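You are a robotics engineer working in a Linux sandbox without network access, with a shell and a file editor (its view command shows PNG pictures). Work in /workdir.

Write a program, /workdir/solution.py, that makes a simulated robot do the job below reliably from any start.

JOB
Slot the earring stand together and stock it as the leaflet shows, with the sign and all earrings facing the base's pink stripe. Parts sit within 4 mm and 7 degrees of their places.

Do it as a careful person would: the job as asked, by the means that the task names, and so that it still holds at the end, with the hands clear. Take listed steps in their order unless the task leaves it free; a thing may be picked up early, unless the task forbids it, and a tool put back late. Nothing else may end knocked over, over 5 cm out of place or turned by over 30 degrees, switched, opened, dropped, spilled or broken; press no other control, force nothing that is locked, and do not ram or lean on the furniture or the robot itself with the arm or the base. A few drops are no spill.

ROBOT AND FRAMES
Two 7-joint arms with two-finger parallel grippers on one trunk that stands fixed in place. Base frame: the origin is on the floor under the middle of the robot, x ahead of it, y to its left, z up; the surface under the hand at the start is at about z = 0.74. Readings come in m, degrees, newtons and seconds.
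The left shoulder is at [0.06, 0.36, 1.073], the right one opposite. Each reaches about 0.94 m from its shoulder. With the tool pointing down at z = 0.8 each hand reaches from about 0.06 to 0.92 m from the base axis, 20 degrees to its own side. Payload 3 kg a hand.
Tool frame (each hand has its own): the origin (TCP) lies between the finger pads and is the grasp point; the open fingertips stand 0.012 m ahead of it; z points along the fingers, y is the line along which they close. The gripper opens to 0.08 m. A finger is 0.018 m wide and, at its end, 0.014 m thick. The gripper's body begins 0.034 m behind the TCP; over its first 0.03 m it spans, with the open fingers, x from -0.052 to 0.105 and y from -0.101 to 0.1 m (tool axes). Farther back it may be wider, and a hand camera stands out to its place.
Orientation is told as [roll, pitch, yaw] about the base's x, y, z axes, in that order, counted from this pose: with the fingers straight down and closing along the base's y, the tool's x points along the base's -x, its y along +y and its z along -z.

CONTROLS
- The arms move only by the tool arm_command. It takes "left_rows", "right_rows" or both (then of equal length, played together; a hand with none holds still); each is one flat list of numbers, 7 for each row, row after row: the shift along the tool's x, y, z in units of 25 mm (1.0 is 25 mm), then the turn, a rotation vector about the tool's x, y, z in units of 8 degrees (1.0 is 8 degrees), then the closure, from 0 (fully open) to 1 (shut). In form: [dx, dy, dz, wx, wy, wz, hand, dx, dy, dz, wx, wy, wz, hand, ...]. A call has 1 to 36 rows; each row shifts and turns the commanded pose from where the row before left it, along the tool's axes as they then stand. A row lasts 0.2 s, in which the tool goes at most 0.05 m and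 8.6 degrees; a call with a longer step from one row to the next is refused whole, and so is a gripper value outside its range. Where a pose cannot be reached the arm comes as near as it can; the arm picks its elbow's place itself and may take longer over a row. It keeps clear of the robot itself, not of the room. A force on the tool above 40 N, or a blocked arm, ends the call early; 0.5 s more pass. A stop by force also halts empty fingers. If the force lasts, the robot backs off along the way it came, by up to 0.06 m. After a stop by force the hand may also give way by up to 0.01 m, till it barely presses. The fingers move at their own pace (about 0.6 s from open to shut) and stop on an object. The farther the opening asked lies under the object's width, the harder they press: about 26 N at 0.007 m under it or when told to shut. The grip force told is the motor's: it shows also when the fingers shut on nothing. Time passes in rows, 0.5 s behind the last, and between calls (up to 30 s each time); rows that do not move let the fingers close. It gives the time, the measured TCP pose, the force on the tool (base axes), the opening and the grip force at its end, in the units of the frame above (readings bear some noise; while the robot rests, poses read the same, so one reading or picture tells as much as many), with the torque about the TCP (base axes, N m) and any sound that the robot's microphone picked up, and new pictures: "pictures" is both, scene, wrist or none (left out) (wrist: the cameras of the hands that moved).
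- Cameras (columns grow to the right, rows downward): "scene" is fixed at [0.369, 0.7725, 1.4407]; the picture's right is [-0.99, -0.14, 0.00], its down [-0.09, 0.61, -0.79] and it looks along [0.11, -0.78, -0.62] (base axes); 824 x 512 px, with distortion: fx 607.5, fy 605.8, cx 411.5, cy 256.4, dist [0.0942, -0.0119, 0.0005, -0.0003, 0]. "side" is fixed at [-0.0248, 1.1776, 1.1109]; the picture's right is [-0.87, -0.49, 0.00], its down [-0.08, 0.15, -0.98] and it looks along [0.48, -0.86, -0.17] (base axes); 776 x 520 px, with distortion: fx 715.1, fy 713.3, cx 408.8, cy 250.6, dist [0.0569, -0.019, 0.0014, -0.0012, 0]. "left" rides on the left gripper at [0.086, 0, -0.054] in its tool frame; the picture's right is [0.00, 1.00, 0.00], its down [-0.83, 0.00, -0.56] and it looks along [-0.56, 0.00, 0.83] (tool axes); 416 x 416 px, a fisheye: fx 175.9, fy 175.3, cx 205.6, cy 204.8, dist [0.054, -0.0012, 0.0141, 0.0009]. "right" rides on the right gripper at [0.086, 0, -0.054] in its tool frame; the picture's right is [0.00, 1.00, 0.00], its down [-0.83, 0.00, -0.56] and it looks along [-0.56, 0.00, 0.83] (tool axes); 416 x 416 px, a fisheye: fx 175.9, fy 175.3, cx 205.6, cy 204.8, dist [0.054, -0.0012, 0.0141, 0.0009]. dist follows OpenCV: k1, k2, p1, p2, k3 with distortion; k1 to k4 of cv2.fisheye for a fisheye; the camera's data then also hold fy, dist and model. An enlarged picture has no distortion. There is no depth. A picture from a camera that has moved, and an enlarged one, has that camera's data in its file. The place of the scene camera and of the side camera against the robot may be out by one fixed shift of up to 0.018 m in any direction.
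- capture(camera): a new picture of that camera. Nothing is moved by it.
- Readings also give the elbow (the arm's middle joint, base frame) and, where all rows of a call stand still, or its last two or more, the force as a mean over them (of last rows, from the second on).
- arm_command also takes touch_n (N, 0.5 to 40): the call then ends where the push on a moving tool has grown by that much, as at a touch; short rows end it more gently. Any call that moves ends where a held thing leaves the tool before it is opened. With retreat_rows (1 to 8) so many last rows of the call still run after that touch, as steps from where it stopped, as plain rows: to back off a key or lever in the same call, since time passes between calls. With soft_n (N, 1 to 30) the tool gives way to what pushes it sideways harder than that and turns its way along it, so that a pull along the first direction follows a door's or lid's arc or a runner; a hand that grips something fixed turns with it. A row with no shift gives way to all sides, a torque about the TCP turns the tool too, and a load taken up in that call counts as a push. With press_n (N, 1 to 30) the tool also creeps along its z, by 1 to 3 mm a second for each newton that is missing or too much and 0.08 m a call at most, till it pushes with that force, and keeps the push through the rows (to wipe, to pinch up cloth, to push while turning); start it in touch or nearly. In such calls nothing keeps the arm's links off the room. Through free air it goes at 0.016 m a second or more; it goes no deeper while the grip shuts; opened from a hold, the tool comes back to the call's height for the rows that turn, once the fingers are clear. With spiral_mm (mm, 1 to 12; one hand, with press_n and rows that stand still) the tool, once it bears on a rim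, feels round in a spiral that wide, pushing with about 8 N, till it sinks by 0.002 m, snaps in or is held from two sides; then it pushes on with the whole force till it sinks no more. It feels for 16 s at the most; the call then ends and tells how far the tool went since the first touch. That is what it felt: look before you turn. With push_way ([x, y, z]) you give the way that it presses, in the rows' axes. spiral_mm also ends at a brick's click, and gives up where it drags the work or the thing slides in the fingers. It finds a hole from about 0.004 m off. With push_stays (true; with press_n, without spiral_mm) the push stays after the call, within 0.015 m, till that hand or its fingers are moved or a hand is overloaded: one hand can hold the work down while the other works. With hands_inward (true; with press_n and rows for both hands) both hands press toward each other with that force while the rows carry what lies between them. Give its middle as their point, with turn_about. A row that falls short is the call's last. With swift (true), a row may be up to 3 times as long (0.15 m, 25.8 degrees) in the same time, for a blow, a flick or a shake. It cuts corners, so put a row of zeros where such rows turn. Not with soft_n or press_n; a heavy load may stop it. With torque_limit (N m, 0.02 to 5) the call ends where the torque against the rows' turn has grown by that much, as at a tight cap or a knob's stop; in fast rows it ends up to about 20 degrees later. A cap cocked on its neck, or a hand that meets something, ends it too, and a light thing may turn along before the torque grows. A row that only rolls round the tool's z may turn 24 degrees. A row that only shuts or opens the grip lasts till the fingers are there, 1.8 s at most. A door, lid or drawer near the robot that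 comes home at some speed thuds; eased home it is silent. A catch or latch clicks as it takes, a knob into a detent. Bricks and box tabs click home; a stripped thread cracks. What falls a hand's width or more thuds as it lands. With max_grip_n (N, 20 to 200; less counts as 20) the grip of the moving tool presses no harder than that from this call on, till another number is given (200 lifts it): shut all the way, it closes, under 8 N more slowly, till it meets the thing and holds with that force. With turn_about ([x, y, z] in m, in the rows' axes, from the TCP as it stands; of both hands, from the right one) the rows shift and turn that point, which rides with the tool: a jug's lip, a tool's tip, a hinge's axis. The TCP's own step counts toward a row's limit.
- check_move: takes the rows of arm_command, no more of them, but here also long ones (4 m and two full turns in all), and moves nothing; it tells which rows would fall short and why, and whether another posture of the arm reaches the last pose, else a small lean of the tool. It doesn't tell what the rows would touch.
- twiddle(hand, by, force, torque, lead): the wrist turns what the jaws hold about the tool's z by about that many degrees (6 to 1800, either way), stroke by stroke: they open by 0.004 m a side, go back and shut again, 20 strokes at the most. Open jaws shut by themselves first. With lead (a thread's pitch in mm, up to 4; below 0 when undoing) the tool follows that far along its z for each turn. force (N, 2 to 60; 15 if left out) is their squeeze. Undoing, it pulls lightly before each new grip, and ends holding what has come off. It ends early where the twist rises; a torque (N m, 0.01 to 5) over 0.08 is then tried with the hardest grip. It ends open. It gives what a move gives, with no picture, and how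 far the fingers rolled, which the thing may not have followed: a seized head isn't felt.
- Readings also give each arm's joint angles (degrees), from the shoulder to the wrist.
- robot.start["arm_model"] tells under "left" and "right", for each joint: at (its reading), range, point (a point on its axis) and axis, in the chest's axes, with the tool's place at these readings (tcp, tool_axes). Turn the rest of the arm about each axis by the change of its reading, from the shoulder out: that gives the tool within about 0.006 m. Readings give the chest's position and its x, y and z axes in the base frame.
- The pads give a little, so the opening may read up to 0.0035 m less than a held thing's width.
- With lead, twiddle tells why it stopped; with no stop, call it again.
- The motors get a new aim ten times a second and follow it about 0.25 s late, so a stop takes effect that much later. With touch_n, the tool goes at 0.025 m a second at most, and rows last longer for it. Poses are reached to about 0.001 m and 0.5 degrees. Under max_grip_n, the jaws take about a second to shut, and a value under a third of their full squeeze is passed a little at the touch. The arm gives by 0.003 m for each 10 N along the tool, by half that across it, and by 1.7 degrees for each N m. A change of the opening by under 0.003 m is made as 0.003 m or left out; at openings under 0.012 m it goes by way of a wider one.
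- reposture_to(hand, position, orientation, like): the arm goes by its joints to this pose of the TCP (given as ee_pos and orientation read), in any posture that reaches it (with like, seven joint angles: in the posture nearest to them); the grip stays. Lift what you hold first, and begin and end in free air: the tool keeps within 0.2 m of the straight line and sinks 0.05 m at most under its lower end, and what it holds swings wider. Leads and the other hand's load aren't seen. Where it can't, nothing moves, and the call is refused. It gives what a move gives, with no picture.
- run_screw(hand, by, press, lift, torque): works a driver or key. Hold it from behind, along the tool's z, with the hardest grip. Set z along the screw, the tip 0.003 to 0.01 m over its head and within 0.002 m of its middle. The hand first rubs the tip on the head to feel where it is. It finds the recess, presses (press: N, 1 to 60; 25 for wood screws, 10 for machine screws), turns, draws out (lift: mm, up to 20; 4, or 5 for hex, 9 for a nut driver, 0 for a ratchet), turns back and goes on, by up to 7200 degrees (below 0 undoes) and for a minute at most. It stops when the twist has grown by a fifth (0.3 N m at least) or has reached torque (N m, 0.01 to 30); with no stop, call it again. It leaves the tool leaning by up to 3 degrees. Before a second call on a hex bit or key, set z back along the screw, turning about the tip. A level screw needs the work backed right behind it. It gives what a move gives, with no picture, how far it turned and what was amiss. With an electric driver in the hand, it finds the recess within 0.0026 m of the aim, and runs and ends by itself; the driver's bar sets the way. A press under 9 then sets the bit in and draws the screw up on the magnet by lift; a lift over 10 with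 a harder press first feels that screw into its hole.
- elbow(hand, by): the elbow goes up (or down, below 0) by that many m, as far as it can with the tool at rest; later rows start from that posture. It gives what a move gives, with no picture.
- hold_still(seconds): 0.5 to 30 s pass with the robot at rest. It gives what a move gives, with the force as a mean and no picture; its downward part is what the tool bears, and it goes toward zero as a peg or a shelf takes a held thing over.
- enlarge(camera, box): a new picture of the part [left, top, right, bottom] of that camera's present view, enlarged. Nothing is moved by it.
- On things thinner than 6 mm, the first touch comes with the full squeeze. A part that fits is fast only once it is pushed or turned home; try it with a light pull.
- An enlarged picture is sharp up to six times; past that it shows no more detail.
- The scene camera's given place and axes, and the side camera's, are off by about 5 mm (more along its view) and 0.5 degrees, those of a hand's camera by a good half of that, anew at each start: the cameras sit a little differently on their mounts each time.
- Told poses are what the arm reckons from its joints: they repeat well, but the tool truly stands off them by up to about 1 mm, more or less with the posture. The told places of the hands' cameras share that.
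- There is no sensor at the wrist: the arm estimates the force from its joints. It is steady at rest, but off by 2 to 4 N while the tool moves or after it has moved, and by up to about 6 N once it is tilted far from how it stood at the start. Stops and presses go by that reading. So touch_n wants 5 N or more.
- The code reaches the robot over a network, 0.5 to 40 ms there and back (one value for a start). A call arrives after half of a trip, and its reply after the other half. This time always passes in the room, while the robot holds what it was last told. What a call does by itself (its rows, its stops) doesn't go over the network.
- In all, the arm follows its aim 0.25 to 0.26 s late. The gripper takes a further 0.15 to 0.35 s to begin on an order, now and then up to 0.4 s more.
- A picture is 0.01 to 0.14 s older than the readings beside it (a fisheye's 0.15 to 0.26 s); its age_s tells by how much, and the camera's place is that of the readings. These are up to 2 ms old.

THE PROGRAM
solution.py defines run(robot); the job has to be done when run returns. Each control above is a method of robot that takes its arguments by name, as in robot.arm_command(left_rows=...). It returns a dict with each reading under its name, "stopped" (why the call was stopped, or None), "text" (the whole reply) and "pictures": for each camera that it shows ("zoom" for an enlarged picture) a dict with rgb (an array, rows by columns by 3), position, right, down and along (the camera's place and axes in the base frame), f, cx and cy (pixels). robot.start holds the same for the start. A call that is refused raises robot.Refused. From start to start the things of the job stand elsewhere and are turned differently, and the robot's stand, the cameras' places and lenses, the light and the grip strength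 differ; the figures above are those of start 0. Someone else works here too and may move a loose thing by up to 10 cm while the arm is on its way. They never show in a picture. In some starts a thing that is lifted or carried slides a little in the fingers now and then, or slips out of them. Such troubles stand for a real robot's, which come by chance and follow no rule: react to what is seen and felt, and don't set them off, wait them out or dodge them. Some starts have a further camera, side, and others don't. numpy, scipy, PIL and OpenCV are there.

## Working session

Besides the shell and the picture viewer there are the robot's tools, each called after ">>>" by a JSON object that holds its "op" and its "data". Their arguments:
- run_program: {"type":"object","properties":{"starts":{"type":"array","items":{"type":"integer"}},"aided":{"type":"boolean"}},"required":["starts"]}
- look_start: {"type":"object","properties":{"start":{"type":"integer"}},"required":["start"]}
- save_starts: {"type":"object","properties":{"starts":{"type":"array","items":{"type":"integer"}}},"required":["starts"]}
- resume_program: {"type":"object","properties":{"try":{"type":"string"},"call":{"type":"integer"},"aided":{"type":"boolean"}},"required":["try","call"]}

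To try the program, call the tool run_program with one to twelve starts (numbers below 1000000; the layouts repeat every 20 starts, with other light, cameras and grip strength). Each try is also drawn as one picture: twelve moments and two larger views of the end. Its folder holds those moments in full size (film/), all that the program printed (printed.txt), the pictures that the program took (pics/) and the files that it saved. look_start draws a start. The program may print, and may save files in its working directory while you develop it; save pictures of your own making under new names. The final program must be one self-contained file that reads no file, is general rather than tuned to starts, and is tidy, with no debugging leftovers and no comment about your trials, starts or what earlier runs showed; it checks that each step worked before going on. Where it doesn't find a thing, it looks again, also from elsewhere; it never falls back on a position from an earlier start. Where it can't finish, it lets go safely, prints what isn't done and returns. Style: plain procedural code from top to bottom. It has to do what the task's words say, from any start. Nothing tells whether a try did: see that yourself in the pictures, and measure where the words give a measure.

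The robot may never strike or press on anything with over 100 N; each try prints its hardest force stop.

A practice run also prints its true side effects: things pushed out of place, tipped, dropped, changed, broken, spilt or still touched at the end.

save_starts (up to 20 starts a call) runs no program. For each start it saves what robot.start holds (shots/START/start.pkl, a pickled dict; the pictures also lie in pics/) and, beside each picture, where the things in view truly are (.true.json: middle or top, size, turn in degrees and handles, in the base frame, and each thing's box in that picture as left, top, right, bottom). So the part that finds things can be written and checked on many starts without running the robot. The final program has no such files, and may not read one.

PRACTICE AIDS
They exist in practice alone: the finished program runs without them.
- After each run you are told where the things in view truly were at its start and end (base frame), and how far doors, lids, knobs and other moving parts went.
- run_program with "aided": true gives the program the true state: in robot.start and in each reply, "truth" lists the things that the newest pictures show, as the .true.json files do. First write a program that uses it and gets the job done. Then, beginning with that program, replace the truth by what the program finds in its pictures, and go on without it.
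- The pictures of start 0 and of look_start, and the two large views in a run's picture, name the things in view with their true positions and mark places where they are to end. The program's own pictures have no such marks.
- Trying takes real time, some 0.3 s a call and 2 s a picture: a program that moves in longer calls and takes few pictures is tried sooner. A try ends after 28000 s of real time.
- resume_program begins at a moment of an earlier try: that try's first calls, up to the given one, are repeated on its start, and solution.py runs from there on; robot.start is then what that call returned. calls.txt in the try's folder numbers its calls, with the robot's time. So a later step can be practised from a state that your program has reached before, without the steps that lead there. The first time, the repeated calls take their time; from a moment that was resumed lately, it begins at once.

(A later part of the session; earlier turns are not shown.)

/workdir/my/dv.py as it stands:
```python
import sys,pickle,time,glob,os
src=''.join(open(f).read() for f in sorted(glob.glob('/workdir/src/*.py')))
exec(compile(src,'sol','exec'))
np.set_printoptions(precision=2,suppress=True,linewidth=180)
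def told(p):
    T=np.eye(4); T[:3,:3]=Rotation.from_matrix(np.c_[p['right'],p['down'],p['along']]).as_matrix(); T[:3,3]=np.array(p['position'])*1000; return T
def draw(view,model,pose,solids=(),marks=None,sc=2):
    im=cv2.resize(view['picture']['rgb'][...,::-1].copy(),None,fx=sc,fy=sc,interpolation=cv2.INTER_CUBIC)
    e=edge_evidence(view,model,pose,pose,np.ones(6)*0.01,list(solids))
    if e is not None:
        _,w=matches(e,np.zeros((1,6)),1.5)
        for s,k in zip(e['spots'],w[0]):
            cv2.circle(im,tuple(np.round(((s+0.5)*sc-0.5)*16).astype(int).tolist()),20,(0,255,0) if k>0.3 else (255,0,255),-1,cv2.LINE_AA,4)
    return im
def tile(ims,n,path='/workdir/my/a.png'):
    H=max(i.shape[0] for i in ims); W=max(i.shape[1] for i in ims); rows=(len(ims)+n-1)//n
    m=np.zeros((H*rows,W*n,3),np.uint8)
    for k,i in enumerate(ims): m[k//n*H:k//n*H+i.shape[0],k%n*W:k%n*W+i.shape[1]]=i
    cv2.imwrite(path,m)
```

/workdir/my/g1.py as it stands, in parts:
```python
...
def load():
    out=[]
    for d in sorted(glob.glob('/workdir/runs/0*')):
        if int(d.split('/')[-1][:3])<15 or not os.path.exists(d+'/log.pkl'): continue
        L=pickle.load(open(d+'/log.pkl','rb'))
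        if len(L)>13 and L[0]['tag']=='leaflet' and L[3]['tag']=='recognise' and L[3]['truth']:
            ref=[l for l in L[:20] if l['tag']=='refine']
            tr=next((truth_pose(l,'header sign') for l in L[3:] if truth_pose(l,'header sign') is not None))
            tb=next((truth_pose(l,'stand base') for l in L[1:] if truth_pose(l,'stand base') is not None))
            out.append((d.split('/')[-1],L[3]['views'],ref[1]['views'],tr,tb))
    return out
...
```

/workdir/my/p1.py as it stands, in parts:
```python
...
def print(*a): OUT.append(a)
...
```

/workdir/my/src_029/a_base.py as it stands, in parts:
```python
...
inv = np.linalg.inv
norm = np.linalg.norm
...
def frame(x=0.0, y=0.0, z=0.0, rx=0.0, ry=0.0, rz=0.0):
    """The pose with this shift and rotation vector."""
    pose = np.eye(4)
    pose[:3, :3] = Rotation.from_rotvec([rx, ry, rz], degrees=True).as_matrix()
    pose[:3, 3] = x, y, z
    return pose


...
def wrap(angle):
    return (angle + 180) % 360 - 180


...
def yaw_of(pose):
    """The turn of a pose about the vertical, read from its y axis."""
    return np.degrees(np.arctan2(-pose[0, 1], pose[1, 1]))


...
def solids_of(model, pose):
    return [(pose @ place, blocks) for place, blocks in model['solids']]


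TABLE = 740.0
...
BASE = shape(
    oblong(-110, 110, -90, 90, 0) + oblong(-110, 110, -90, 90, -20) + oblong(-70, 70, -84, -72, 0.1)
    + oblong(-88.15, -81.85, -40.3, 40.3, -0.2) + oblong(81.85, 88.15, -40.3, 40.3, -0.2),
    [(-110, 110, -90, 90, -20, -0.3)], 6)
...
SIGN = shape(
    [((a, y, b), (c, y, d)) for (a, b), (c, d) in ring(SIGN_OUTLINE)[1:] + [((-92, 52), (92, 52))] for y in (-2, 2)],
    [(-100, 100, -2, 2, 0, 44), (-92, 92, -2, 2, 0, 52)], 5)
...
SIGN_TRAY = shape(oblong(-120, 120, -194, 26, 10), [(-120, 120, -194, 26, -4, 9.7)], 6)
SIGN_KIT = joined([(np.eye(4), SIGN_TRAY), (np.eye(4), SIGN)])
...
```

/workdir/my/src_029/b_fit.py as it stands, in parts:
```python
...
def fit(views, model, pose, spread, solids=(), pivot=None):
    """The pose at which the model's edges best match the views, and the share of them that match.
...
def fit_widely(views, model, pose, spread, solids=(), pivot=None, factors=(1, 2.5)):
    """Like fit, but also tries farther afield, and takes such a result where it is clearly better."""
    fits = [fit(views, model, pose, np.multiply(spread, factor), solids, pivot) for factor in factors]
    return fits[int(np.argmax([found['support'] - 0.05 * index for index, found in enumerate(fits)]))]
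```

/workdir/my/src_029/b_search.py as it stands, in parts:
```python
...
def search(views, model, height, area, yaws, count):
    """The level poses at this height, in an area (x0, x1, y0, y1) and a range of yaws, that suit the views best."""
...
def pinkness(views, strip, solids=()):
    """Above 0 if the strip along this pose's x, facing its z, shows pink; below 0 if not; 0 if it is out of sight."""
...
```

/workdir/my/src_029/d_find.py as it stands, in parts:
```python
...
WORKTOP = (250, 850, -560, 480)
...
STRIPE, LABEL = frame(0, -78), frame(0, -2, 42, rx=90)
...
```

```bash
cd /workdir && sed -i "s/for l in L\[:20\] if l\['tag'\]=='refine'\]/for l in L[:30] if l['tag']=='refine']\n            if len(ref)<2: continue/" my/g1.py && time OMP_NUM_THREADS=1 python3 my/g1.py
```

```text
015_start22 |     3 s0.78 p 0.56 | F  32 s0.53 p 0.00 | F   3 s0.54 p 0.00 |    20 s0.50 p-0.16 
015_start27 |     4 s0.62 p 0.60 |    78 s0.37 p-0.16 | F  78 s0.43 p 0.00 | F   7 s0.33 p 0.00 
015_start33 | F  28 s0.50 p 0.00 |     3 s0.65 p 0.47 | F 593 s0.52 p 0.00 |   438 s0.40 p-0.22 
015_start39 | F  16 s0.43 p 0.00 | F  10 s0.45 p 0.00 | F  28 s0.39 p 0.00 |    10 s0.59 p 0.57 
016_start43 |     5 s0.69 p 0.50 |    42 s0.54 p-0.21 | F   3 s0.39 p 0.00 | F  30 s0.50 p 0.00 
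016_start44 |     1 s0.72 p 0.53 | F   0 s0.52 p 0.00 | F  28 s0.41 p 0.00 | F  50 s0.34 p 0.00 
016_start47 |     8 s0.58 p 0.54 | F 297 s0.36 p 0.00 | F  71 s0.45 p 0.00 |    71 s0.43 p-0.16 
016_start51 | F  76 s0.47 p 0.00 |     1 s0.65 p 0.48 | F 275 s0.30 p 0.00 | F  71 s0.26 p 0.00 
016_start54 |     4 s0.79 p 0.55 | F 288 s0.38 p 0.00 | F  30 s0.37 p 0.00 | F  41 s0.49 p 0.00 
016_start55 |     4 s0.83 p 0.60 | F   3 s0.55 p 0.00 |   218 s0.27 p-0.20 |   320 s0.42 p-0.15 
016_start56 |     2 s0.43 p 0.52 |   101 s0.29 p-0.23 |    75 s0.34 p-0.21 | F  28 s0.34 p 0.00 
016_start58 |     4 s0.66 p 0.49 | F   3 s0.53 p 0.00 | F  15 s0.41 p 0.00 |     6 s0.50 p 0.47 
017_start61 |     7 s0.69 p 0.52 | F   3 s0.40 p 0.00 |    64 s0.32 p-0.21 |     7 s0.69 p 0.51 
017_start63 |     1 s0.77 p 0.51 |    46 s0.69 p-0.22 | F  14 s0.49 p 0.00 | F  28 s0.45 p 0.00 
017_start66 |     4 s0.54 p 0.56 | F 278 s0.45 p 0.00 | F   4 s0.50 p 0.00 |   275 s0.28 p-0.19 
017_start68 |     1 s0.58 p 0.32 | F  62 s0.40 p 0.00 | F   9 s0.47 p 0.00 | F 282 s0.33 p 0.00 
017_start69 |     5 s0.58 p 0.52 | F   7 s0.41 p 0.00 |    69 s0.43 p-0.19 | F  75 s0.40 p 0.00 
017_start70 |     2 s0.73 p 0.46 | F  12 s0.49 p 0.00 |    54 s0.29 p-0.24 | F  17 s0.57 p 0.00 
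017_start72 | F  20 s0.48 p 0.00 |     1 s0.62 p 0.48 | F   6 s0.51 p 0.00 | F  59 s0.41 p 0.00 
017_start77 | F  28 s0.48 p 0.00 |     4 s0.55 p 0.47 | F   4 s0.46 p 0.00 | F  51 s0.35 p 0.00 
020_start73 |   451 s0.22 p-0.22 | F  16 s0.46 p 0.00 |   448 s0.38 p-0.23 |   458 s0.25 p-0.22 
020_start88 |     3 s0.62 p 0.49 | F   9 s0.39 p 0.00 | F  64 s0.41 p 0.00 | F  15 s0.50 p 0.00 
021_start100 |     6 s0.61 p 0.58 | F   8 s0.49 p 0.00 | F 282 s0.41 p 0.00 |    61 s0.32 p-0.16 
021_start101 |     6 s0.73 p 0.52 |     6 s0.73 p 0.52 |    60 s0.36 p-0.19 | F   6 s0.51 p 0.00 
021_start109 |     4 s0.80 p 0.49 |    74 s0.48 p-0.23 | F   6 s0.41 p 0.00 | F  77 s0.40 p 0.00 
021_start114 |     1 s0.82 p 0.59 | F  29 s0.36 p 0.00 | F  41 s0.49 p 0.00 | F 280 s0.32 p 0.00 
022_start100 |     6 s0.61 p 0.55 | F   6 s0.39 p 0.00 | F 282 s0.40 p 0.00 |    60 s0.31 p-0.16 
022_start103 |     1 s0.59 p 0.53 |    45 s0.60 p-0.17 | F   1 s0.52 p 0.00 |     1 s0.59 p 0.54 
022_start107 |     3 s0.60 p 0.41 | F  79 s0.54 p 0.00 |    79 s0.48 p-0.26 | F   8 s0.30 p 0.00 
022_start111 | F  75 s0.51 p 0.00 |     4 s0.76 p 0.51 | F 283 s0.35 p 0.00 | F  75 s0.29 p 0.00 
022_start116 |     8 s0.44 p 0.47 |   115 s0.35 p-0.24 | F  23 s0.40 p 0.00 | F 280 s0.33 p 0.00 
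022_start118 |     5 s0.63 p 0.59 | F   7 s0.57 p 0.00 | F  18 s0.39 p 0.00 |    59 s0.39 p-0.19 
029_start123 |     4 s0.65 p 0.53 |    44 s0.64 p-0.19 | F   4 s0.52 p 0.00 | F  46 s0.47 p 0.00 
029_start126 |     6 s0.53 p 0.42 | F 272 s0.37 p 0.00 | F  15 s0.46 p 0.00 |   272 s0.24 p-0.24 
029_start128 |     1 s0.64 p 0.61 |    62 s0.33 p-0.17 | F  68 s0.41 p 0.00 | F 286 s0.36 p 0.00 
029_start131 |     5 s0.74 p 0.56 | F  67 s0.44 p 0.00 | F 274 s0.34 p 0.00 | F  12 s0.33 p 0.00 
029_start133 | F  16 s0.44 p 0.00 |     3 s0.53 p 0.51 | F  43 s0.38 p 0.00 |   445 s0.21 p-0.25 
029_start138 |     3 s0.67 p 0.55 | F  17 s0.44 p 0.00 | F  11 s0.42 p 0.00 | F  32 s0.40 p 0.00 
031_start142 |     4 s0.76 p 0.50 | F   4 s0.42 p 0.00 | F  31 s0.55 p 0.00 |    28 s0.49 p-0.20 
031_start144 | F   6 s0.41 p 0.00 |   553 s0.25 p-0.24 |     7 s0.50 p 0.52 | F  57 s0.34 p 0.00 
031_start145 |   547 s0.31 p-0.18 |   557 s0.28 p-0.18 |     6 s0.51 p 0.38 |   530 s0.23 p-0.19 
031_start147 |     6 s0.67 p 0.55 | F  71 s0.51 p 0.00 |    71 s0.51 p-0.15 | F   3 s0.34 p 0.00 
031_start152 | F   6 s0.46 p 0.00 |     6 s0.65 p 0.55 | F  22 s0.48 p 0.00 | F  27 s0.44 p 0.00 
031_start156 |     4 s0.61 p 0.45 | F   5 s0.31 p 0.00 | F  72 s0.40 p 0.00 | F  25 s0.37 p 0.00 
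031_start157 | F  25 s0.43 p 0.00 |     3 s0.72 p 0.60 | F   3 s0.47 p 0.00 | F  27 s0.43 p 0.00 
031_start159 | F  21 s0.49 p 0.00 | F   8 s0.45 p 0.00 |     7 s0.58 p 0.52 | F  24 s0.40 p 0.00 
real	1m22.540s
user	2m31.854s
sys	0m2.518s
```

```bash
cd /workdir && cat > my/g2.py <<'E'
exec(open('/workdir/my/dv.py').read())
from multiprocessing import Pool
D=pickle.load(open('/workdir/my/trays.pkl','rb'))
def one(a):
    name,views,close,tr,tb=a
    s=name+' '
    for model,h,half,strip,true in ((SIGN_KIT,4,frame(y=-168,rz=180),LABEL,tr),(BASE,20,frame(rz=180),STRIPE,tb)):
        R=[]
        for k,p in enumerate(search(views,model,TABLE+h,WORKTOP,(-180,180),6)):
            for t in (np.eye(4),half):
                f=fit(views,model,p@t,(6,4,2,0.3,0.3,2)); q=f['pose']
                ok=abs(wrap(yaw_of(q)-yaw_of(true)))<5 and norm((inv(true)@q)[:2,3])<12
                R.append((f['support']+np.clip(pinkness(views,q@strip),-0.2,0.25)-0.02*k,ok,k,f['support'],pinkness(views,q@strip),q))
        good=max([r for r in R if r[1]],key=lambda r:r[0],default=(0,0,-1,0,0,None)); bad=max([r for r in R if not r[1]],key=lambda r:r[0])
        s+='| k%d s%.2f p%.2f margin %5.2f (bad s%.2f p%5.2f d%3.0f) '%(*good[2:5],good[0]-bad[0],*bad[3:5],norm((inv(true)@bad[5])[:2,3]))
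    return s
with Pool(2) as p:
    for s in p.imap(one,D): print(s)
E
time OMP_NUM_THREADS=1 python3 my/g2.py > my/g2.txt; awk '{m1=$7; m2=""; for(i=8;i<=NF;i++) if($i=="margin") m2=$(i+1); if (m1<0.3 || m2<0.3) print}' my/g2.txt; wc -l my/g2.txt; grep -o "| k[0-9-]*" my/g2.txt | sort | uniq -c
```

```text
015_start33 | k1 s0.65 p0.47 margin  0.38 (bad s0.50 p 0.00 d140) | k0 s0.63 p0.22 margin  0.26 (bad s0.41 p 0.23 d 30) 
016_start43 | k0 s0.69 p0.50 margin  0.45 (bad s0.48 p 0.00 d172) | k0 s0.49 p0.19 margin  0.26 (bad s0.34 p 0.18 d 29) 
016_start56 | k0 s0.43 p0.52 margin  0.35 (bad s0.42 p 0.00 d137) | k0 s0.55 p0.14 margin  0.28 (bad s0.35 p 0.12 d 35) 
017_start63 | k0 s0.77 p0.51 margin  0.44 (bad s0.57 p 0.00 d168) | k0 s0.52 p0.24 margin  0.28 (bad s0.32 p 0.24 d 26) 
017_start72 | k1 s0.62 p0.48 margin  0.36 (bad s0.51 p 0.00 d174) | k0 s0.54 p0.11 margin  0.12 (bad s0.36 p 0.32 d232) 
017_start77 | k1 s0.55 p0.47 margin  0.30 (bad s0.48 p 0.00 d141) | k0 s0.56 p0.00 margin  0.19 (bad s0.57 p-0.25 d  6) 
020_start73 | k5 s0.52 p0.53 margin  0.21 (bad s0.29 p 0.46 d 17) | k0 s0.56 p0.17 margin  0.22 (bad s0.37 p 0.17 d 32) 
020_start88 | k0 s0.62 p0.49 margin  0.39 (bad s0.48 p 0.00 d171) | k0 s0.54 p0.12 margin  0.29 (bad s0.30 p 0.11 d 34) 
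021_start109 | k0 s0.80 p0.49 margin  0.49 (bad s0.56 p 0.00 d171) | k0 s0.49 p0.26 margin  0.24 (bad s0.31 p 0.25 d 28) 
022_start118 | k0 s0.63 p0.59 margin  0.20 (bad s0.51 p 0.56 d 12) | k0 s0.67 p0.27 margin  0.39 (bad s0.32 p 0.28 d 29) 
029_start126 | k0 s0.53 p0.42 margin  0.27 (bad s0.51 p 0.00 d170) | k0 s0.57 p0.20 margin  0.30 (bad s0.33 p 0.21 d 27) 
029_start133 | k1 s0.53 p0.51 margin  0.32 (bad s0.44 p 0.00 d152) | k0 s0.52 p0.15 margin  0.21 (bad s0.34 p 0.15 d 29) 
031_start144 | k0 s0.50 p0.52 margin  0.20 (bad s0.38 p 0.53 d 14) | k0 s0.50 p0.14 margin  0.35 (bad s0.48 p-0.26 d  6) 
031_start145 | k2 s0.51 p0.38 margin  0.41 (bad s0.35 p 0.00 d166) | k0 s0.62 p0.04 margin  0.22 (bad s0.64 p-0.22 d  1) 
031_start147 | k0 s0.67 p0.55 margin  0.43 (bad s0.51 p 0.00 d 97) | k0 s0.49 p0.32 margin  0.26 (bad s0.29 p 0.31 d 30) 
031_start152 | k0 s0.65 p0.55 margin  0.45 (bad s0.46 p 0.00 d170) | k0 s0.60 p0.13 margin  0.27 (bad s0.34 p 0.13 d 30) 
031_start156 | k0 s0.61 p0.45 margin  0.50 (bad s0.40 p 0.00 d 96) | k0 s0.91 p-0.00 margin  0.23 (bad s0.87 p-0.23 d  5) 
031_start159 | k1 s0.59 p0.52 margin  0.33 (bad s0.49 p 0.00 d147) | k0 s0.61 p0.18 margin  0.28 (bad s0.37 p 0.18 d 21) 
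46 my/g2.txt
     80 | k0
     10 | k1
      1 | k2
      1 | k5
real	3m18.664s
user	5m38.145s
sys	0m2.181s
```

```bash
cd /workdir && cat > my/g3.py <<'E'
exec(open('/workdir/my/dv.py').read())
D=pickle.load(open('/workdir/my/trays.pkl','rb'))
T,F=[],[]
for name,views,close,tr,tb in D:
    p=tr.copy(); p[2,3]=TABLE+4
    q=fit_widely(close,SIGN_KIT,p,(4,4,1,0.1,0.1,1.5)); f=fit_widely(close,SIGN_KIT,p@frame(y=-168,rz=180),(4,4,1,0.1,0.1,1.5))
    s=[fit(close,SIGN,r['pose'],(1,1,0.5,0.5,0.1,0.5),solids_of(SIGN_TRAY,r['pose']))['support'] for r in (q,f)]
    T.append((q['support'],s[0],pinkness(close,q['pose']@LABEL))); F.append((f['support'],s[1],pinkness(close,f['pose']@LABEL)))
T,F=np.array(T),np.array(F)
print(np.sort(T,0)[:5].T); print(np.sort(F,0)[-5:].T)
E
OMP_NUM_THREADS=1 python3 my/g3.py; grep -E "^(lean|down|MISS)" runs/031_start152/debug.txt | tail -45 | cut -c1-110
```

```text
[[0.5  0.5  0.51 0.52 0.52]
 [0.55 0.57 0.59 0.62 0.63]
 [0.39 0.42 0.43 0.43 0.44]]
[[0.51 0.52 0.53 0.53 0.54]
 [0.25 0.28 0.29 0.3  0.34]
 [0.   0.   0.   0.   0.  ]]
down False [-0.   -0.16  0.18  0.01 -0.16 -0.06] [-0.4, 0.5, 3.2] 274.1
down False [ 0.12  0.22  0.2   0.2  -0.15  0.11] [0.3, 1.2, 2.5] 299.6
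down False [ 0.18  0.01 -0.3  -0.03 -0.13 -0.13] [-0.1, 1.3, 0.1] 327.4
lean 14.0 settled [-0.25  0.11 -0.03  0.24 -0.1  -0.22] [0.7, 0.5, 0.4]
down False 2.9 [-0.18 -0.35 -0.6   0.24 -0.1  -0.22] [0.1, 0.0, 0.8] 358.2
lean 15.0 settled [ 0.12 -0.09  0.03  0.06 -0.14  0.13] [-0.4, 0.9, -0.1]
down False 2.8 [-0.08 -0.3  -0.42  0.06 -0.14  0.13] [-0.8, 0.5, 0.3] 382.9
lean 13.0 settled [ 0.23  0.26 -0.06  0.21  0.11  0.23] [-0.4, 0.4, -0.6]
down False 3.1 [ 0.32 -0.09 -0.68  0.11  0.11  0.23] [-0.5, 0.8, -0.5] 408.9
lean 17.0 settled [ 0.06  0.2  -0.06  0.21  0.1  -0.04] [-0.3, 0.4, 0.0]
down False 2.6 [-0.53  0.93  1.45  0.31  0.09 -0.03] [-1.1, -0.9, 3.6] 436.5
MISS
lean 18.0 settled [ 0.05  0.23 -0.08 -0.04  0.18  0.08] [-0.9, 0.8, 0.5]
down False 2.5 [-0.14  0.87  1.5  -0.04  0.18  0.08] [-2.0, 0.7, 3.3] 445.0
MISS
lean 18.0 settled [ 0.04  0.24 -0.08  0.04  0.16  0.05] [-0.2, 0.4, -0.3]
down False 2.5 [-0.48  0.92  1.88  0.24  0.16  0.05] [-1.5, -0.6, 5.4] 450.8
MISS
lean 18.0 settled [ 0.14 -0.16  0.05 -0.15 -0.09 -0.05] [-0.4, -0.2, -0.5]
down False 2.5 [ 0.05 -0.24 -0.54 -0.15 -0.09 -0.05] [0.0, -0.3, -0.3] 458.2
lean 18.0 settled [ 0.07  0.14 -0.05  0.02  0.07 -0.09] [-0.3, 1.0, -0.4]
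down False 2.5 [-0.39  1.34  2.48  0.12 -0.06 -0.16] [-2.0, 0.3, 4.8] 484.3
MISS
lean 18.0 settled [-0.12  0.26 -0.09 -0.32 -0.29  0.04] [-0.5, 0.6, -0.3]
down False 2.5 [ 0.31  0.55  2.5  -0.22 -0.39  0.07] [-0.7, 0.0, 3.2] 494.2
MISS
lean 18.0 settled [-0.04  0.35 -0.12  0.06 -0.02  0.1 ] [-1.0, 1.5, 0.5]
down False 2.5 [-0.82  1.31  1.98  0.16  0.07  0.07] [-2.7, 0.2, 5.2] 501.3
MISS
lean 18.0 settled [ 0.03  0.13 -0.04  0.16  0.06  0.12] [0.2, 1.0, -0.1]
down False 2.5 [ 0.15  1.18  2.19  0.26 -0.16  0.09] [-1.2, 0.4, 5.5] 513.9
MISS
lean 18.0 settled [ 0.38  0.11 -0.04 -0.19  0.12 -0.17] [-0.5, 0.8, 0.8]
down False 2.5 [-0.01  0.04 -0.7  -0.19  0.12 -0.17] [-0.6, 0.4, 1.1] 521.0
lean 18.0 settled [-0.01 -0.21  0.07  0.23  0.16  0.13] [0.0, 0.3, 0.0]
down False 2.5 [-0.22 -0.19  0.02  0.23  0.06  0.16] [-0.5, 0.8, -0.1] 544.4
lean 12.0 settled [ 0.12  0.35 -0.08 -0.21 -0.09 -0.29] [0.0, 0.2, 0.3]
down False 3.3 [-0.06 -0.27  0.32 -0.31 -0.06 -0.19] [0.4, 1.0, 0.2] 567.9
lean 12.0 settled [-0.09  0.09 -0.02  0.19  0.09  0.2 ] [-0.6, 0.7, -0.4]
down False 3.3 [-0.15  1.22  2.85  0.29  0.09  0.2 ] [-1.9, -0.6, 5.2] 593.3
MISS
lean 12.0 settled [-0.25 -0.17  0.04  0.12 -0.1  -0.28] [-0.4, 2.0, -0.6]
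down False 3.3 [ 0.54 -0.25  0.03  0.12 -0.1  -0.28] [-1.0, 1.3, 0.1] 598.1
lean 11.0 settled [-0.21  0.05 -0.01  0.04  0.37  0.03] [-0.6, 0.8, -0.7]
down False 3.5 [-0.99  0.06 -0.97 -0.06  0.27  0.05] [-1.3, 0.4, 0.5] 624.1
```

```bash
cd /workdir && cat > my/c4.py <<'E'
import re,glob,sys
import numpy as np
np.set_printoptions(precision=2,suppress=True,linewidth=200)
def vec(s): return np.array([float(x) for x in s.replace(',',' ').split()])
def rows(run):
    out=[]
    for d in sorted(glob.glob('/workdir/runs/%s_*'%run)):
        L=open(d+'/debug.txt').read().split('\n'); k='';n=0;c=0
        for i,l in enumerate(L):
            if l.startswith('PLAN'): k=l.split()[2]; n=0; c+=k=='card'
            if k!='card': continue
            m=re.match(r'\s+(\d+) (own \S+|rail|stand) (\S+) \[(.*)\]',l)
            if m:
                if m.group(2)[:3]=='own': own=vec(m.group(4))
                if m.group(2)=='rail': rail=vec(m.group(4)); rs=float(m.group(3)); idx=m.group(1)
                if m.group(2)=='stand': st=vec(m.group(4))
            if l.startswith('lean'): a=float(l.split()[1]); f0=vec(re.findall(r'\[(.*?)\]',l)[1])
            if l.startswith('down'):
                o,f=[vec(x) for x in re.findall(r'\[(.*?)\]',l)]; s,cs=np.sin(np.radians(a)),np.cos(np.radians(a))
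                out.append(dict(d=d[-3:],c=c,n=n,a=a,idx=idx,h=np.array([o[0],o[1]*cs-o[2]*s,o[1]*s+o[2]*cs]),rot=o[3:],df=f-f0,own=own,rail=rail,rs=rs,st=st,miss=L[i+1]=='MISS')); n+=1
    return out
if __name__=='__main__':
    for run in sys.argv[1:]:
        R=rows(run); first=[r for r in R if r['n']==0]
        print(run,len(first),'first misses',sum(r['h'][2]>0.8 for r in first),'h',np.mean([r['h'] for r in first],0),np.std([r['h'] for r in first],0),'rail',np.mean([r['rail'][:3] for r in first],0),np.std([r['rail'][:3] for r in first],0))
        for r in R:
            if r['h'][2]>0.8 or r['n']: print(r['d'],'#'+r['idx'],'card',r['c'],'try',r['n'],r['a'],'h',r['h'],'rot',r['rot'],'dF',r['df'],'own',r['own'][[0,1,2,4]],'rail',r['rs'],r['rail'][:3],'MISS'*r['miss'])
E
python3 my/c4.py 029 031
```

```text
029 60 first misses 14 h [-0.06 -0.03  0.65] [0.29 0.26 2.04] rail [0.04 0.07 0.02] [0.28 0.22 0.03]
126 #51 card 1 try 0 13.0 h [-0.43 -0.03  2.15] rot [-0.21  0.27 -0.3 ] dF [-1.2 -0.5  4.3] own [-0.24  0.66  0.12 -0.15] rail 0.88 [-0.13  0.02 -0.01] MISS
126 #54 card 1 try 1 13.0 h [ 0.1  -0.13  0.93] rot [-0.01 -0.11  0.24] dF [-0.4 -0.5  0.8] own [ 0.02  0.01  0.01 -0.05] rail 0.81 [-0.18  0.09  0.01] 
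126 #72 card 4 try 0 18.0 h [-0.78  0.13  1.7 ] rot [ 0.35  0.36 -0.27] dF [-1.2 -1.7  4.2] own [-0.09  0.67  0.03 -0.19] rail 0.88 [ 0.36 -0.14  0.03] MISS
126 #75 card 4 try 1 18.0 h [-0.01 -0.26 -0.5 ] rot [-0.09  0.02 -0.14] dF [ 0.4 -0.2  0.2] own [-0.03 -0.    0.02 -0.02] rail 0.88 [ 0.33 -0.09  0.03] 
126 #93 card 7 try 0 11.0 h [-0.08  0.19  2.23] rot [-0.07  0.    0.16] dF [-0.4 -0.6 -0.1] own [ 0.    0.71 -0.5  -0.21] rail 0.76 [0.16 0.23 0.04] 
128 #95 card 8 try 0 11.0 h [-0.04  0.04  2.61] rot [ 0.03 -0.11 -0.19] dF [-2.  -0.7  0.2] own [ 0.23  0.57  0.12 -0.23] rail 0.83 [0.24 0.17 0.04] MISS
128 #98 card 8 try 1 11.0 h [-0.02  0.1  -0.66] rot [ 0.1  -0.08 -0.12] dF [1.7 0.1 2.3] own [ 0.08  0.06 -0.06 -0.04] rail 0.79 [0.26 0.21 0.03] 
133 #76 card 5 try 0 18.0 h [ 0.76 -0.08  1.96] rot [ 0.19 -0.02  0.12] dF [-1.5 -1.9  3.9] own [-0.09  0.23  0.    0.02] rail 0.83 [ 0.2   0.   -0.02] MISS
133 #79 card 5 try 1 17.0 h [0.4  0.02 1.07] rot [ 0.04 -0.23  0.45] dF [-1.2  0.7  4.5] own [-1.97 -0.14  1.26 -0.61] rail 0.82 [ 0.14 -0.11 -0.01] 
133 #99 card 8 try 0 11.0 h [ 0.15 -0.01  5.42] rot [0.08 0.09 0.14] dF [-3.3 -0.3 -0.7] own [-0.16  0.16 -0.16  0.13] rail 0.82 [0.01 0.27 0.03] MISS
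133 #102 card 8 try 1 11.0 h [ 0.34 -0.15  5.49] rot [ 0.04 -0.11  0.06] dF [ 1.1  0.8 -2.1] own [ 0.03  0.02 -0.   -0.04] rail 0.8 [-0.04  0.24  0.  ] MISS
133 #105 card 8 try 2 11.0 h [0.05 0.48 5.68] rot [ 0.02 -0.17  0.07] dF [ 1.3 -0.3 -1.2] own [-0.04  0.    0.01  0.04] rail 0.79 [0.01 0.31 0.03] MISS
133 #108 card 8 try 3 11.0 h [ 0.11 -0.11  5.43] rot [ 0.18  0.06 -0.16] dF [-1.7 -3.5  1.3] own [-0.01 -0.03  0.01  0.03] rail 0.77 [0.07 0.34 0.03] MISS
133 #111 card 8 try 4 11.0 h [0.37 0.04 5.44] rot [-0.22 -0.22 -0.11] dF [0.1 1.8 0.6] own [-0.01 -0.    0.01 -0.02] rail 0.81 [0.16 0.34 0.05] MISS
133 #114 card 8 try 5 11.0 h [-0.01 -0.4   5.64] rot [0.14 0.15 0.28] dF [-0.6 -1.2  1.2] own [ 0.    0.03 -0.02  0.01] rail 0.77 [0.11 0.33 0.04] MISS
133 #121 card 9 try 0 11.0 h [ 0.07 -0.19  5.37] rot [-0.13 -0.09  0.27] dF [-0.5  1.4  0. ] own [ 0.01  0.01 -0.02 -0.02] rail 0.8 [0.07 0.43 0.03] MISS
133 #124 card 9 try 1 11.0 h [ 0.19 -0.08  5.33] rot [ 0.06  0.05 -0.06] dF [ 1.9  1.  -0.3] own [ 0.02 -0.03  0.03 -0.03] rail 0.79 [0.17 0.38 0.03] MISS
133 #127 card 9 try 2 11.0 h [0.43 0.17 5.51] rot [ 0.03  0.   -0.07] dF [1.3 0.1 0.3] own [-0.06  0.05 -0.02  0.02] rail 0.82 [0.14 0.37 0.03] MISS
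133 #130 card 9 try 3 11.0 h [-0.21  0.04  5.75] rot [ 0.   -0.03 -0.1 ] dF [-0.9 -1.3  1. ] own [ 0.02 -0.04  0.02  0.  ] rail 0.77 [0.22 0.41 0.03] MISS
133 #133 card 9 try 4 11.0 h [ 0.48 -0.1   5.67] rot [-0.03 -0.03 -0.06] dF [0.1 1.8 0.3] own [-0.02  0.03 -0.01 -0.  ] rail 0.77 [0.25 0.42 0.05] MISS
133 #136 card 9 try 5 11.0 h [-0.11  0.03  5.48] rot [-0.04 -0.05 -0.03] dF [-3.3 -0.5  0.8] own [ 0.03 -0.03 -0.    0.01] rail 0.72 [0.31 0.38 0.05] MISS
133 #143 card 10 try 0 11.0 h [0.08 0.25 5.41] rot [ 0.21 -0.15 -0.02] dF [ 2.  -0.4 -0.9] own [-0.08  0.02  0.02 -0.01] rail 0.77 [0.27 0.45 0.05] MISS
133 #146 card 10 try 1 11.0 h [ 0.05 -0.24  5.32] rot [ 0.18 -0.17 -0.02] dF [-0.1  1.3  0.7] own [ 0.02  0.02 -0.01 -0.01] rail 0.62 [0.32 0.39 0.04] MISS
133 #149 card 10 try 2 11.0 h [-0.03 -0.11  5.64] rot [-0.18  0.19 -0.09] dF [ 0.4  1.4 -0.8] own [ 0.03 -0.04 -0.03  0.02] rail 0.65 [0.36 0.33 0.05] MISS
133 #152 card 10 try 3 11.0 h [-0.01 -0.04  5.59] rot [-0.1   0.15  0.22] dF [-1.   0.1  0.8] own [-0.04  0.    0.02 -0.02] rail 0.72 [0.41 0.38 0.06] MISS
133 #155 card 10 try 4 11.0 h [ 0.34 -0.16  5.45] rot [-0.16  0.16 -0.34] dF [-1.2 -0.1 -0.3] own [ 0.02  0.03 -0.01 -0.03] rail 0.7 [0.42 0.36 0.06] MISS
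133 #158 card 10 try 5 11.0 h [0.35 0.24 5.58] rot [ 0.04 -0.25  0.21] dF [0.2 1.5 1.1] own [ 0.   -0.04  0.01  0.01] rail 0.74 [0.49 0.37 0.06] MISS
133 #165 card 11 try 0 11.0 h [-0.19 -0.33  5.37] rot [ 0.01 -0.04 -0.02] dF [-0.7  0.2  1.6] own [ 0.04  0.04  0.   -0.07] rail 0.77 [0.5  0.41 0.06] MISS
133 #168 card 11 try 1 11.0 h [ 0.11 -0.32  5.64] rot [-0.05 -0.09  0.02] dF [-2.6 -1.4  1.8] own [-0.02  0.01 -0.    0.02] rail 0.76 [0.52 0.37 0.06] MISS
133 #171 card 11 try 2 11.0 h [0.04 0.15 5.39] rot [ 0.    0.23 -0.18] dF [0.7 0.4 1. ] own [-0.04 -0.03  0.    0.03] rail 0.76 [0.53 0.38 0.07] MISS
133 #174 card 11 try 3 11.0 h [ 0.12 -0.12  5.54] rot [-0.22 -0.02  0.23] dF [-0.1 -1.2 -0.2] own [ 0.04  0.   -0.05  0.02] rail 0.74 [0.58 0.41 0.06] MISS
133 #177 card 11 try 4 11.0 h [0.06 0.03 5.76] rot [ 0.11  0.16 -0.27] dF [ 0.4  0.1 -0.4] own [-0.12  0.01  0.07  0.01] rail 0.27 [-0.05  0.34  0.02] MISS
133 #180 card 11 try 5 11.0 h [-0.18 -0.12  5.44] rot [ 0.01 -0.02  0.06] dF [-1.3  0.1 -0.2] own [-0.01 -0.01 -0.    0.02] rail 0.27 [-0.08  0.39  0.02] MISS
133 #187 card 12 try 0 11.0 h [-0.22 -0.3   5.57] rot [-0.1   0.28  0.03] dF [ 0.1 -3.5  2. ] own [ 0.03 -0.02 -0.02 -0.01] rail 0.74 [0.59 0.44 0.06] MISS
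133 #190 card 12 try 1 11.0 h [ 0.   -0.42  5.73] rot [-0.14  0.23  0.05] dF [0.  0.5 0.2] own [-0.03  0.02 -0.01  0.02] rail 0.76 [0.59 0.46 0.08] MISS
133 #193 card 12 try 2 11.0 h [0.21 0.15 5.49] rot [ 0.01 -0.23  0.1 ] dF [-2.3 -0.9  0.8] own [ 0.   -0.01 -0.03  0.05] rail 0.76 [0.58 0.36 0.07] MISS
133 #196 card 12 try 3 11.0 h [ 0.48 -0.11  5.6 ] rot [ 0.08 -0.02 -0.35] dF [-2.3  0.4  0.4] own [ 0.05  0.02 -0.02 -0.  ] rail 0.56 [0.43 0.38 0.07] MISS
133 #199 card 12 try 4 11.0 h [-0.02  0.07  5.71] rot [0.14 0.17 0.21] dF [-2.5 -1.6  2.7] own [-0.06 -0.03  0.03  0.  ] rail 0.55 [-0.25  0.36  0.  ] MISS
133 #202 card 12 try 5 11.0 h [-0.33 -0.25  5.79] rot [0.12 0.22 0.22] dF [-0.4 -0.8  1.4] own [-0.02  0.02  0.03 -0.06] rail 0.59 [-0.28  0.37  0.  ] MISS
133 #209 card 13 try 0 11.0 h [ 0.18 -0.04  5.5 ] rot [ 0.2  -0.14  0.12] dF [-0.7 -0.3  0.7] own [ 0.01 -0.02 -0.03  0.02] rail 0.77 [0.6  0.48 0.07] MISS
133 #212 card 13 try 1 11.0 h [ 0.24 -0.01  5.57] rot [ 0.14 -0.09  0.09] dF [ 0.2 -2.2 -0.8] own [ 0.07 -0.01 -0.   -0.09] rail 0.29 [-0.01  0.37  0.02] MISS
133 #215 card 13 try 2 11.0 h [ 0.5  -0.19  5.79] rot [ 0.12 -0.12  0.08] dF [ 1.8 -0.3  0.7] own [-0.05  0.04 -0.    0.02] rail 0.23 [-0.03  0.36  0.02] MISS
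133 #218 card 13 try 3 11.0 h [0.75 0.25 5.49] rot [ 0.1  -0.24  0.31] dF [ 1.5 -2.9  1.6] own [-0.01 -0.03 -0.01  0.04] rail 0.51 [-0.22  0.4   0.01] MISS
133 #221 card 13 try 4 11.0 h [-0.31 -0.01  5.33] rot [ 0.06  0.18 -0.19] dF [ 1.  -0.8  1.5] own [ 0.02  0.03  0.01 -0.  ] rail 0.35 [-0.08  0.43  0.01] MISS
133 #224 card 13 try 5 11.0 h [-0.07  0.41  5.6 ] rot [ 0.04  0.19 -0.18] dF [ 1.3 -0.5  0.9] own [-0.01 -0.04 -0.01 -0.02] rail 0.54 [-0.27  0.37  0.  ] MISS
133 #231 card 14 try 0 11.0 h [ 0.2  -0.07  5.43] rot [-0.31 -0.14 -0.11] dF [-1.  -1.1 -0.4] own [-0.02  0.    0.    0.  ] rail 0.8 [0.61 0.41 0.07] MISS
133 #234 card 14 try 1 11.0 h [-0.11  0.2   5.23] rot [ 0.13  0.17 -0.17] dF [-0.9  0.1 -0.8] own [ 0.01 -0.02  0.05 -0.14] rail 0.76 [0.59 0.32 0.07] MISS
133 #237 card 14 try 2 11.0 h [ 0.08 -0.36  5.49] rot [0.1 0.3 0.1] dF [ 0.9  0.2 -0.3] own [ 0.01  0.04 -0.08  0.1 ] rail 0.78 [0.6  0.4  0.08] MISS
133 #240 card 14 try 3 11.0 h [-0.25  0.03  5.57] rot [0.1  0.31 0.12] dF [ 1.2  1.8 -1.9] own [ 0.04 -0.02  0.01 -0.02] rail 0.79 [0.61 0.46 0.08] MISS
133 #243 card 14 try 4 11.0 h [-0.27  0.08  5.56] rot [ 0.05  0.21 -0.34] dF [-0.9 -0.3  1.5] own [-0.04  0.03 -0.    0.01] rail 0.78 [0.62 0.41 0.08] MISS
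133 #246 card 14 try 5 11.0 h [-0.18  0.31  5.73] rot [0.02 0.28 0.12] dF [-0.3  0.7  0.2] own [ 0.05  0.01 -0.01  0.03] rail 0.51 [-0.2   0.38  0.01] MISS
133 #253 card 15 try 0 11.0 h [-0.1   0.21  5.66] rot [-0.1  -0.15 -0.05] dF [-0.2  0.6  1. ] own [-0.11 -0.05  0.07 -0.05] rail 0.79 [0.61 0.38 0.07] MISS
133 #256 card 15 try 1 11.0 h [-0.01 -0.24  5.24] rot [-0.06 -0.03  0.27] dF [-1.1  1.5 -0.7] own [ 0.11  0.05 -0.07  0.01] rail 0.72 [0.53 0.4  0.08] MISS
133 #259 card 15 try 2 11.0 h [ 0.19 -0.21  5.53] rot [ 0.09 -0.05 -0.18] dF [ 0.1 -0.2  2.3] own [-0.12 -0.01  0.04  0.01] rail 0.69 [0.53 0.41 0.08] MISS
133 #262 card 15 try 3 11.0 h [ 0.1  -0.37  5.5 ] rot [-0.04 -0.09 -0.12] dF [ 0.1 -1.6 -0.5] own [-0.04  0.01 -0.    0.04] rail 0.35 [-0.12  0.33  0.01] MISS
133 #265 card 15 try 4 11.0 h [-0.11 -0.1   5.49] rot [-0.16  0.24  0.11] dF [-1.  -1.1  0.2] own [-0.01  0.    0.    0.02] rail 0.54 [0.43 0.39 0.07] MISS
133 #268 card 15 try 5 11.0 h [0.04 0.04 5.65] rot [-0.29  0.21 -0.  ] dF [ 2.4 -0.8  0.8] own [ 0.07 -0.   -0.03 -0.  ] rail 0.71 [0.54 0.37 0.07] MISS
138 #65 card 2 try 0 13.0 h [-0.56  0.27  1.52] rot [ 0.23  0.33 -0.21] dF [-1.6 -1.   4.3] own [ 0.44  0.84 -0.17 -0.17] rail 0.68 [-0.07 -0.04  0.  ] 
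031 63 first misses 9 h [-0.12  0.03 -0.03] [0.34 0.28 1.02] rail [0.05 0.02 0.02] [0.26 0.2  0.03]
142 #96 card 7 try 0 12.0 h [-0.4   0.05  2.26] rot [-0.02 -0.05 -0.14] dF [-0.2 -0.1  1. ] own [ 0.27  0.82 -0.29 -0.04] rail 0.67 [-0.04  0.6   0.07] MISS
142 #99 card 7 try 1 12.0 h [-0.56  0.61  2.5 ] rot [0.26 0.17 0.22] dF [-1.2 -0.9  4.1] own [ 0.    0.03  0.08 -0.06] rail 0.64 [-0.07  0.55  0.09] MISS
142 #102 card 7 try 2 12.0 h [-0.4   0.55  2.89] rot [ 0.04  0.02 -0.21] dF [-0.1  0.4  2. ] own [-0.07  0.   -0.06  0.04] rail 0.69 [-0.07  0.5   0.09] MISS
142 #105 card 7 try 3 12.0 h [-0.26 -0.02  0.03] rot [-0.29  0.03 -0.12] dF [-1.7 -1.5  0.4] own [ 0.18 -0.02 -0.08 -0.  ] rail 0.66 [-0.1   0.62  0.08] 
145 #51 card 1 try 0 13.0 h [-0.92  0.23  1.88] rot [ 0.22  0.24 -0.15] dF [-0.4 -0.3  3.4] own [-0.87  0.45  0.21 -0.2 ] rail 0.83 [-0.46  0.02 -0.02] MISS
145 #54 card 1 try 1 12.0 h [-0.51  0.03 -0.22] rot [ 0.07  0.23 -0.25] dF [ 0.9 -0.3  0.7] own [-0.17 -0.02  0.07  0.07] rail 0.88 [-0.17 -0.14 -0.01] 
145 #60 card 2 try 0 14.0 h [-0.79  0.47  2.46] rot [ 0.32  0.11 -0.15] dF [-1.7 -0.1  4.3] own [-0.16  0.42  0.17 -0.12] rail 0.75 [-0.22  0.11 -0.04] MISS
145 #63 card 2 try 1 14.0 h [-0.2   0.21  0.56] rot [0.2  0.05 0.  ] dF [1.1 1.9 0.6] own [ 0.01  0.06 -0.01 -0.1 ] rail 0.75 [-0.18  0.1  -0.03] 
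147 #75 card 5 try 0 18.0 h [-0.21  0.32  2.4 ] rot [-0.11 -0.05 -0.08] dF [-0.5 -0.2  0.9] own [ 0.01  0.37 -0.1  -0.07] rail 0.8 [ 0.18 -0.28  0.01] MISS
147 #78 card 5 try 1 18.0 h [-0.3  -0.11  1.7 ] rot [-0.02  0.07 -0.07] dF [-1.3 -0.3  4.8] own [ 0.01  0.03 -0.01 -0.01] rail 0.81 [ 0.17 -0.26  0.01] MISS
147 #81 card 5 try 2 18.0 h [-0.32 -0.22  2.25] rot [0.02 0.02 0.01] dF [-1.  -0.3  0.3] own [ 0.    0.02  0.   -0.02] rail 0.81 [ 0.17 -0.25  0.02] MISS
147 #84 card 5 try 3 18.0 h [ 0.39 -0.43 -0.37] rot [-0.23 -0.15  0.13] dF [-0.5  2.1  0. ] own [-0.01  0.01 -0.   -0.  ] rail 0.82 [ 0.16 -0.17  0.02] 
152 #77 card 4 try 0 17.0 h [-0.53  0.47  1.66] rot [ 0.31  0.09 -0.03] dF [-0.8 -1.3  3.6] own [ 0.15  0.48  0.46 -0.2 ] rail 0.81 [-0.05 -0.02  0.07] MISS
152 #80 card 4 try 1 18.0 h [-0.14  0.36  1.7 ] rot [-0.04  0.18  0.08] dF [-1.1 -0.1  2.8] own [ 0.12  0.02 -0.08 -0.05] rail 0.79 [0.07 0.04 0.07] MISS
152 #83 card 4 try 2 18.0 h [-0.48  0.29  2.07] rot [0.24 0.16 0.05] dF [-1.3 -1.   5.7] own [ 0.01  0.   -0.01 -0.01] rail 0.82 [0.12 0.05 0.07] MISS
152 #86 card 4 try 3 18.0 h [ 0.05 -0.06 -0.59] rot [-0.15 -0.09 -0.05] dF [ 0.4 -0.1  0.2] own [-0.02  0.04 -0.    0.  ] rail 0.81 [0.36 0.1  0.08] 
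152 #92 card 5 try 0 18.0 h [-0.39  0.51  2.77] rot [ 0.12 -0.06 -0.16] dF [-1.7 -0.7  5.2] own [ 0.12  0.47 -0.33 -0.36] rail 0.76 [ 0.21 -0.18  0.06] MISS
152 #95 card 5 try 1 18.0 h [ 0.31 -0.25  2.55] rot [-0.22 -0.39  0.07] dF [-0.2 -0.6  3.5] own [ 0.    0.04 -0.01 -0.01] rail 0.8 [ 0.13 -0.19  0.06] MISS
152 #98 card 5 try 2 18.0 h [-0.82  0.63  2.29] rot [0.16 0.07 0.07] dF [-1.7 -1.3  4.7] own [ 0.03  0.02 -0.06  0.08] rail 0.78 [ 0.04 -0.04  0.05] MISS
152 #101 card 5 try 3 18.0 h [0.15 0.45 2.45] rot [ 0.26 -0.16  0.09] dF [-1.4 -0.6  5.6] own [ 0.03 -0.01  0.02 -0.06] rail 0.77 [ 0.39 -0.07  0.07] MISS
152 #104 card 5 try 4 18.0 h [-0.01  0.25 -0.65] rot [-0.19  0.12 -0.17] dF [-0.1 -0.4  0.3] own [ 0.    0.01  0.03 -0.04] rail 0.75 [ 0.38 -0.05  0.08] 
152 #122 card 8 try 0 12.0 h [-0.15  0.6   3.04] rot [0.29 0.09 0.2 ] dF [-1.3 -1.3  5.6] own [-0.04  0.53  0.47 -0.31] rail 0.74 [0.02 0.2  0.05] MISS
152 #125 card 8 try 1 12.0 h [ 0.54 -0.25 -0.02] rot [ 0.12 -0.1  -0.28] dF [-0.6 -0.7  0.7] own [ 0.06 -0.02 -0.06  0.  ] rail 0.72 [0.07 0.13 0.05] 
156 #75 card 5 try 0 18.0 h [-0.32  0.23  1.72] rot [ 0.14  0.02 -0.05] dF [0.5 0.9 1.4] own [ 0.2   0.73 -0.21  0.11] rail 0.87 [-0.01 -0.09  0.03] MISS
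156 #78 card 5 try 1 18.0 h [-0.34 -0.23 -0.18] rot [ 0.11  0.03 -0.03] dF [ 0.6  1.4 -0.6] own [ 0.08 -0.01 -0.04 -0.07] rail 0.85 [ 0.11 -0.09  0.03] 
157 #57 card 2 try 0 15.0 h [-0.51  0.23  1.89] rot [0.11 0.22 0.03] dF [-0.5 -0.6  4. ] own [ 0.06  0.22  0.03 -0.25] rail 0.74 [-0.27  0.11 -0.04] MISS
157 #60 card 2 try 1 15.0 h [-0.8  -0.15  2.08] rot [0.22 0.22 0.06] dF [-0.4 -0.5  3.5] own [ 0.01  0.17 -0.02  0.02] rail 0.77 [ 0.34 -0.14  0.05] MISS
157 #63 card 2 try 2 15.0 h [-1.09  0.05  2.98] rot [ 0.28  0.27 -0.04] dF [-1.8 -1.   5. ] own [ 0.08  0.03 -0.02 -0.06] rail 0.78 [ 0.68 -0.18  0.09] MISS
157 #66 card 2 try 3 15.0 h [0.25 0.05 0.55] rot [-0.24 -0.25 -0.28] dF [ 0.6 -0.3  1.5] own [-0.02  0.08  0.01  0.03] rail 0.78 [ 0.24 -0.15  0.03] 
```

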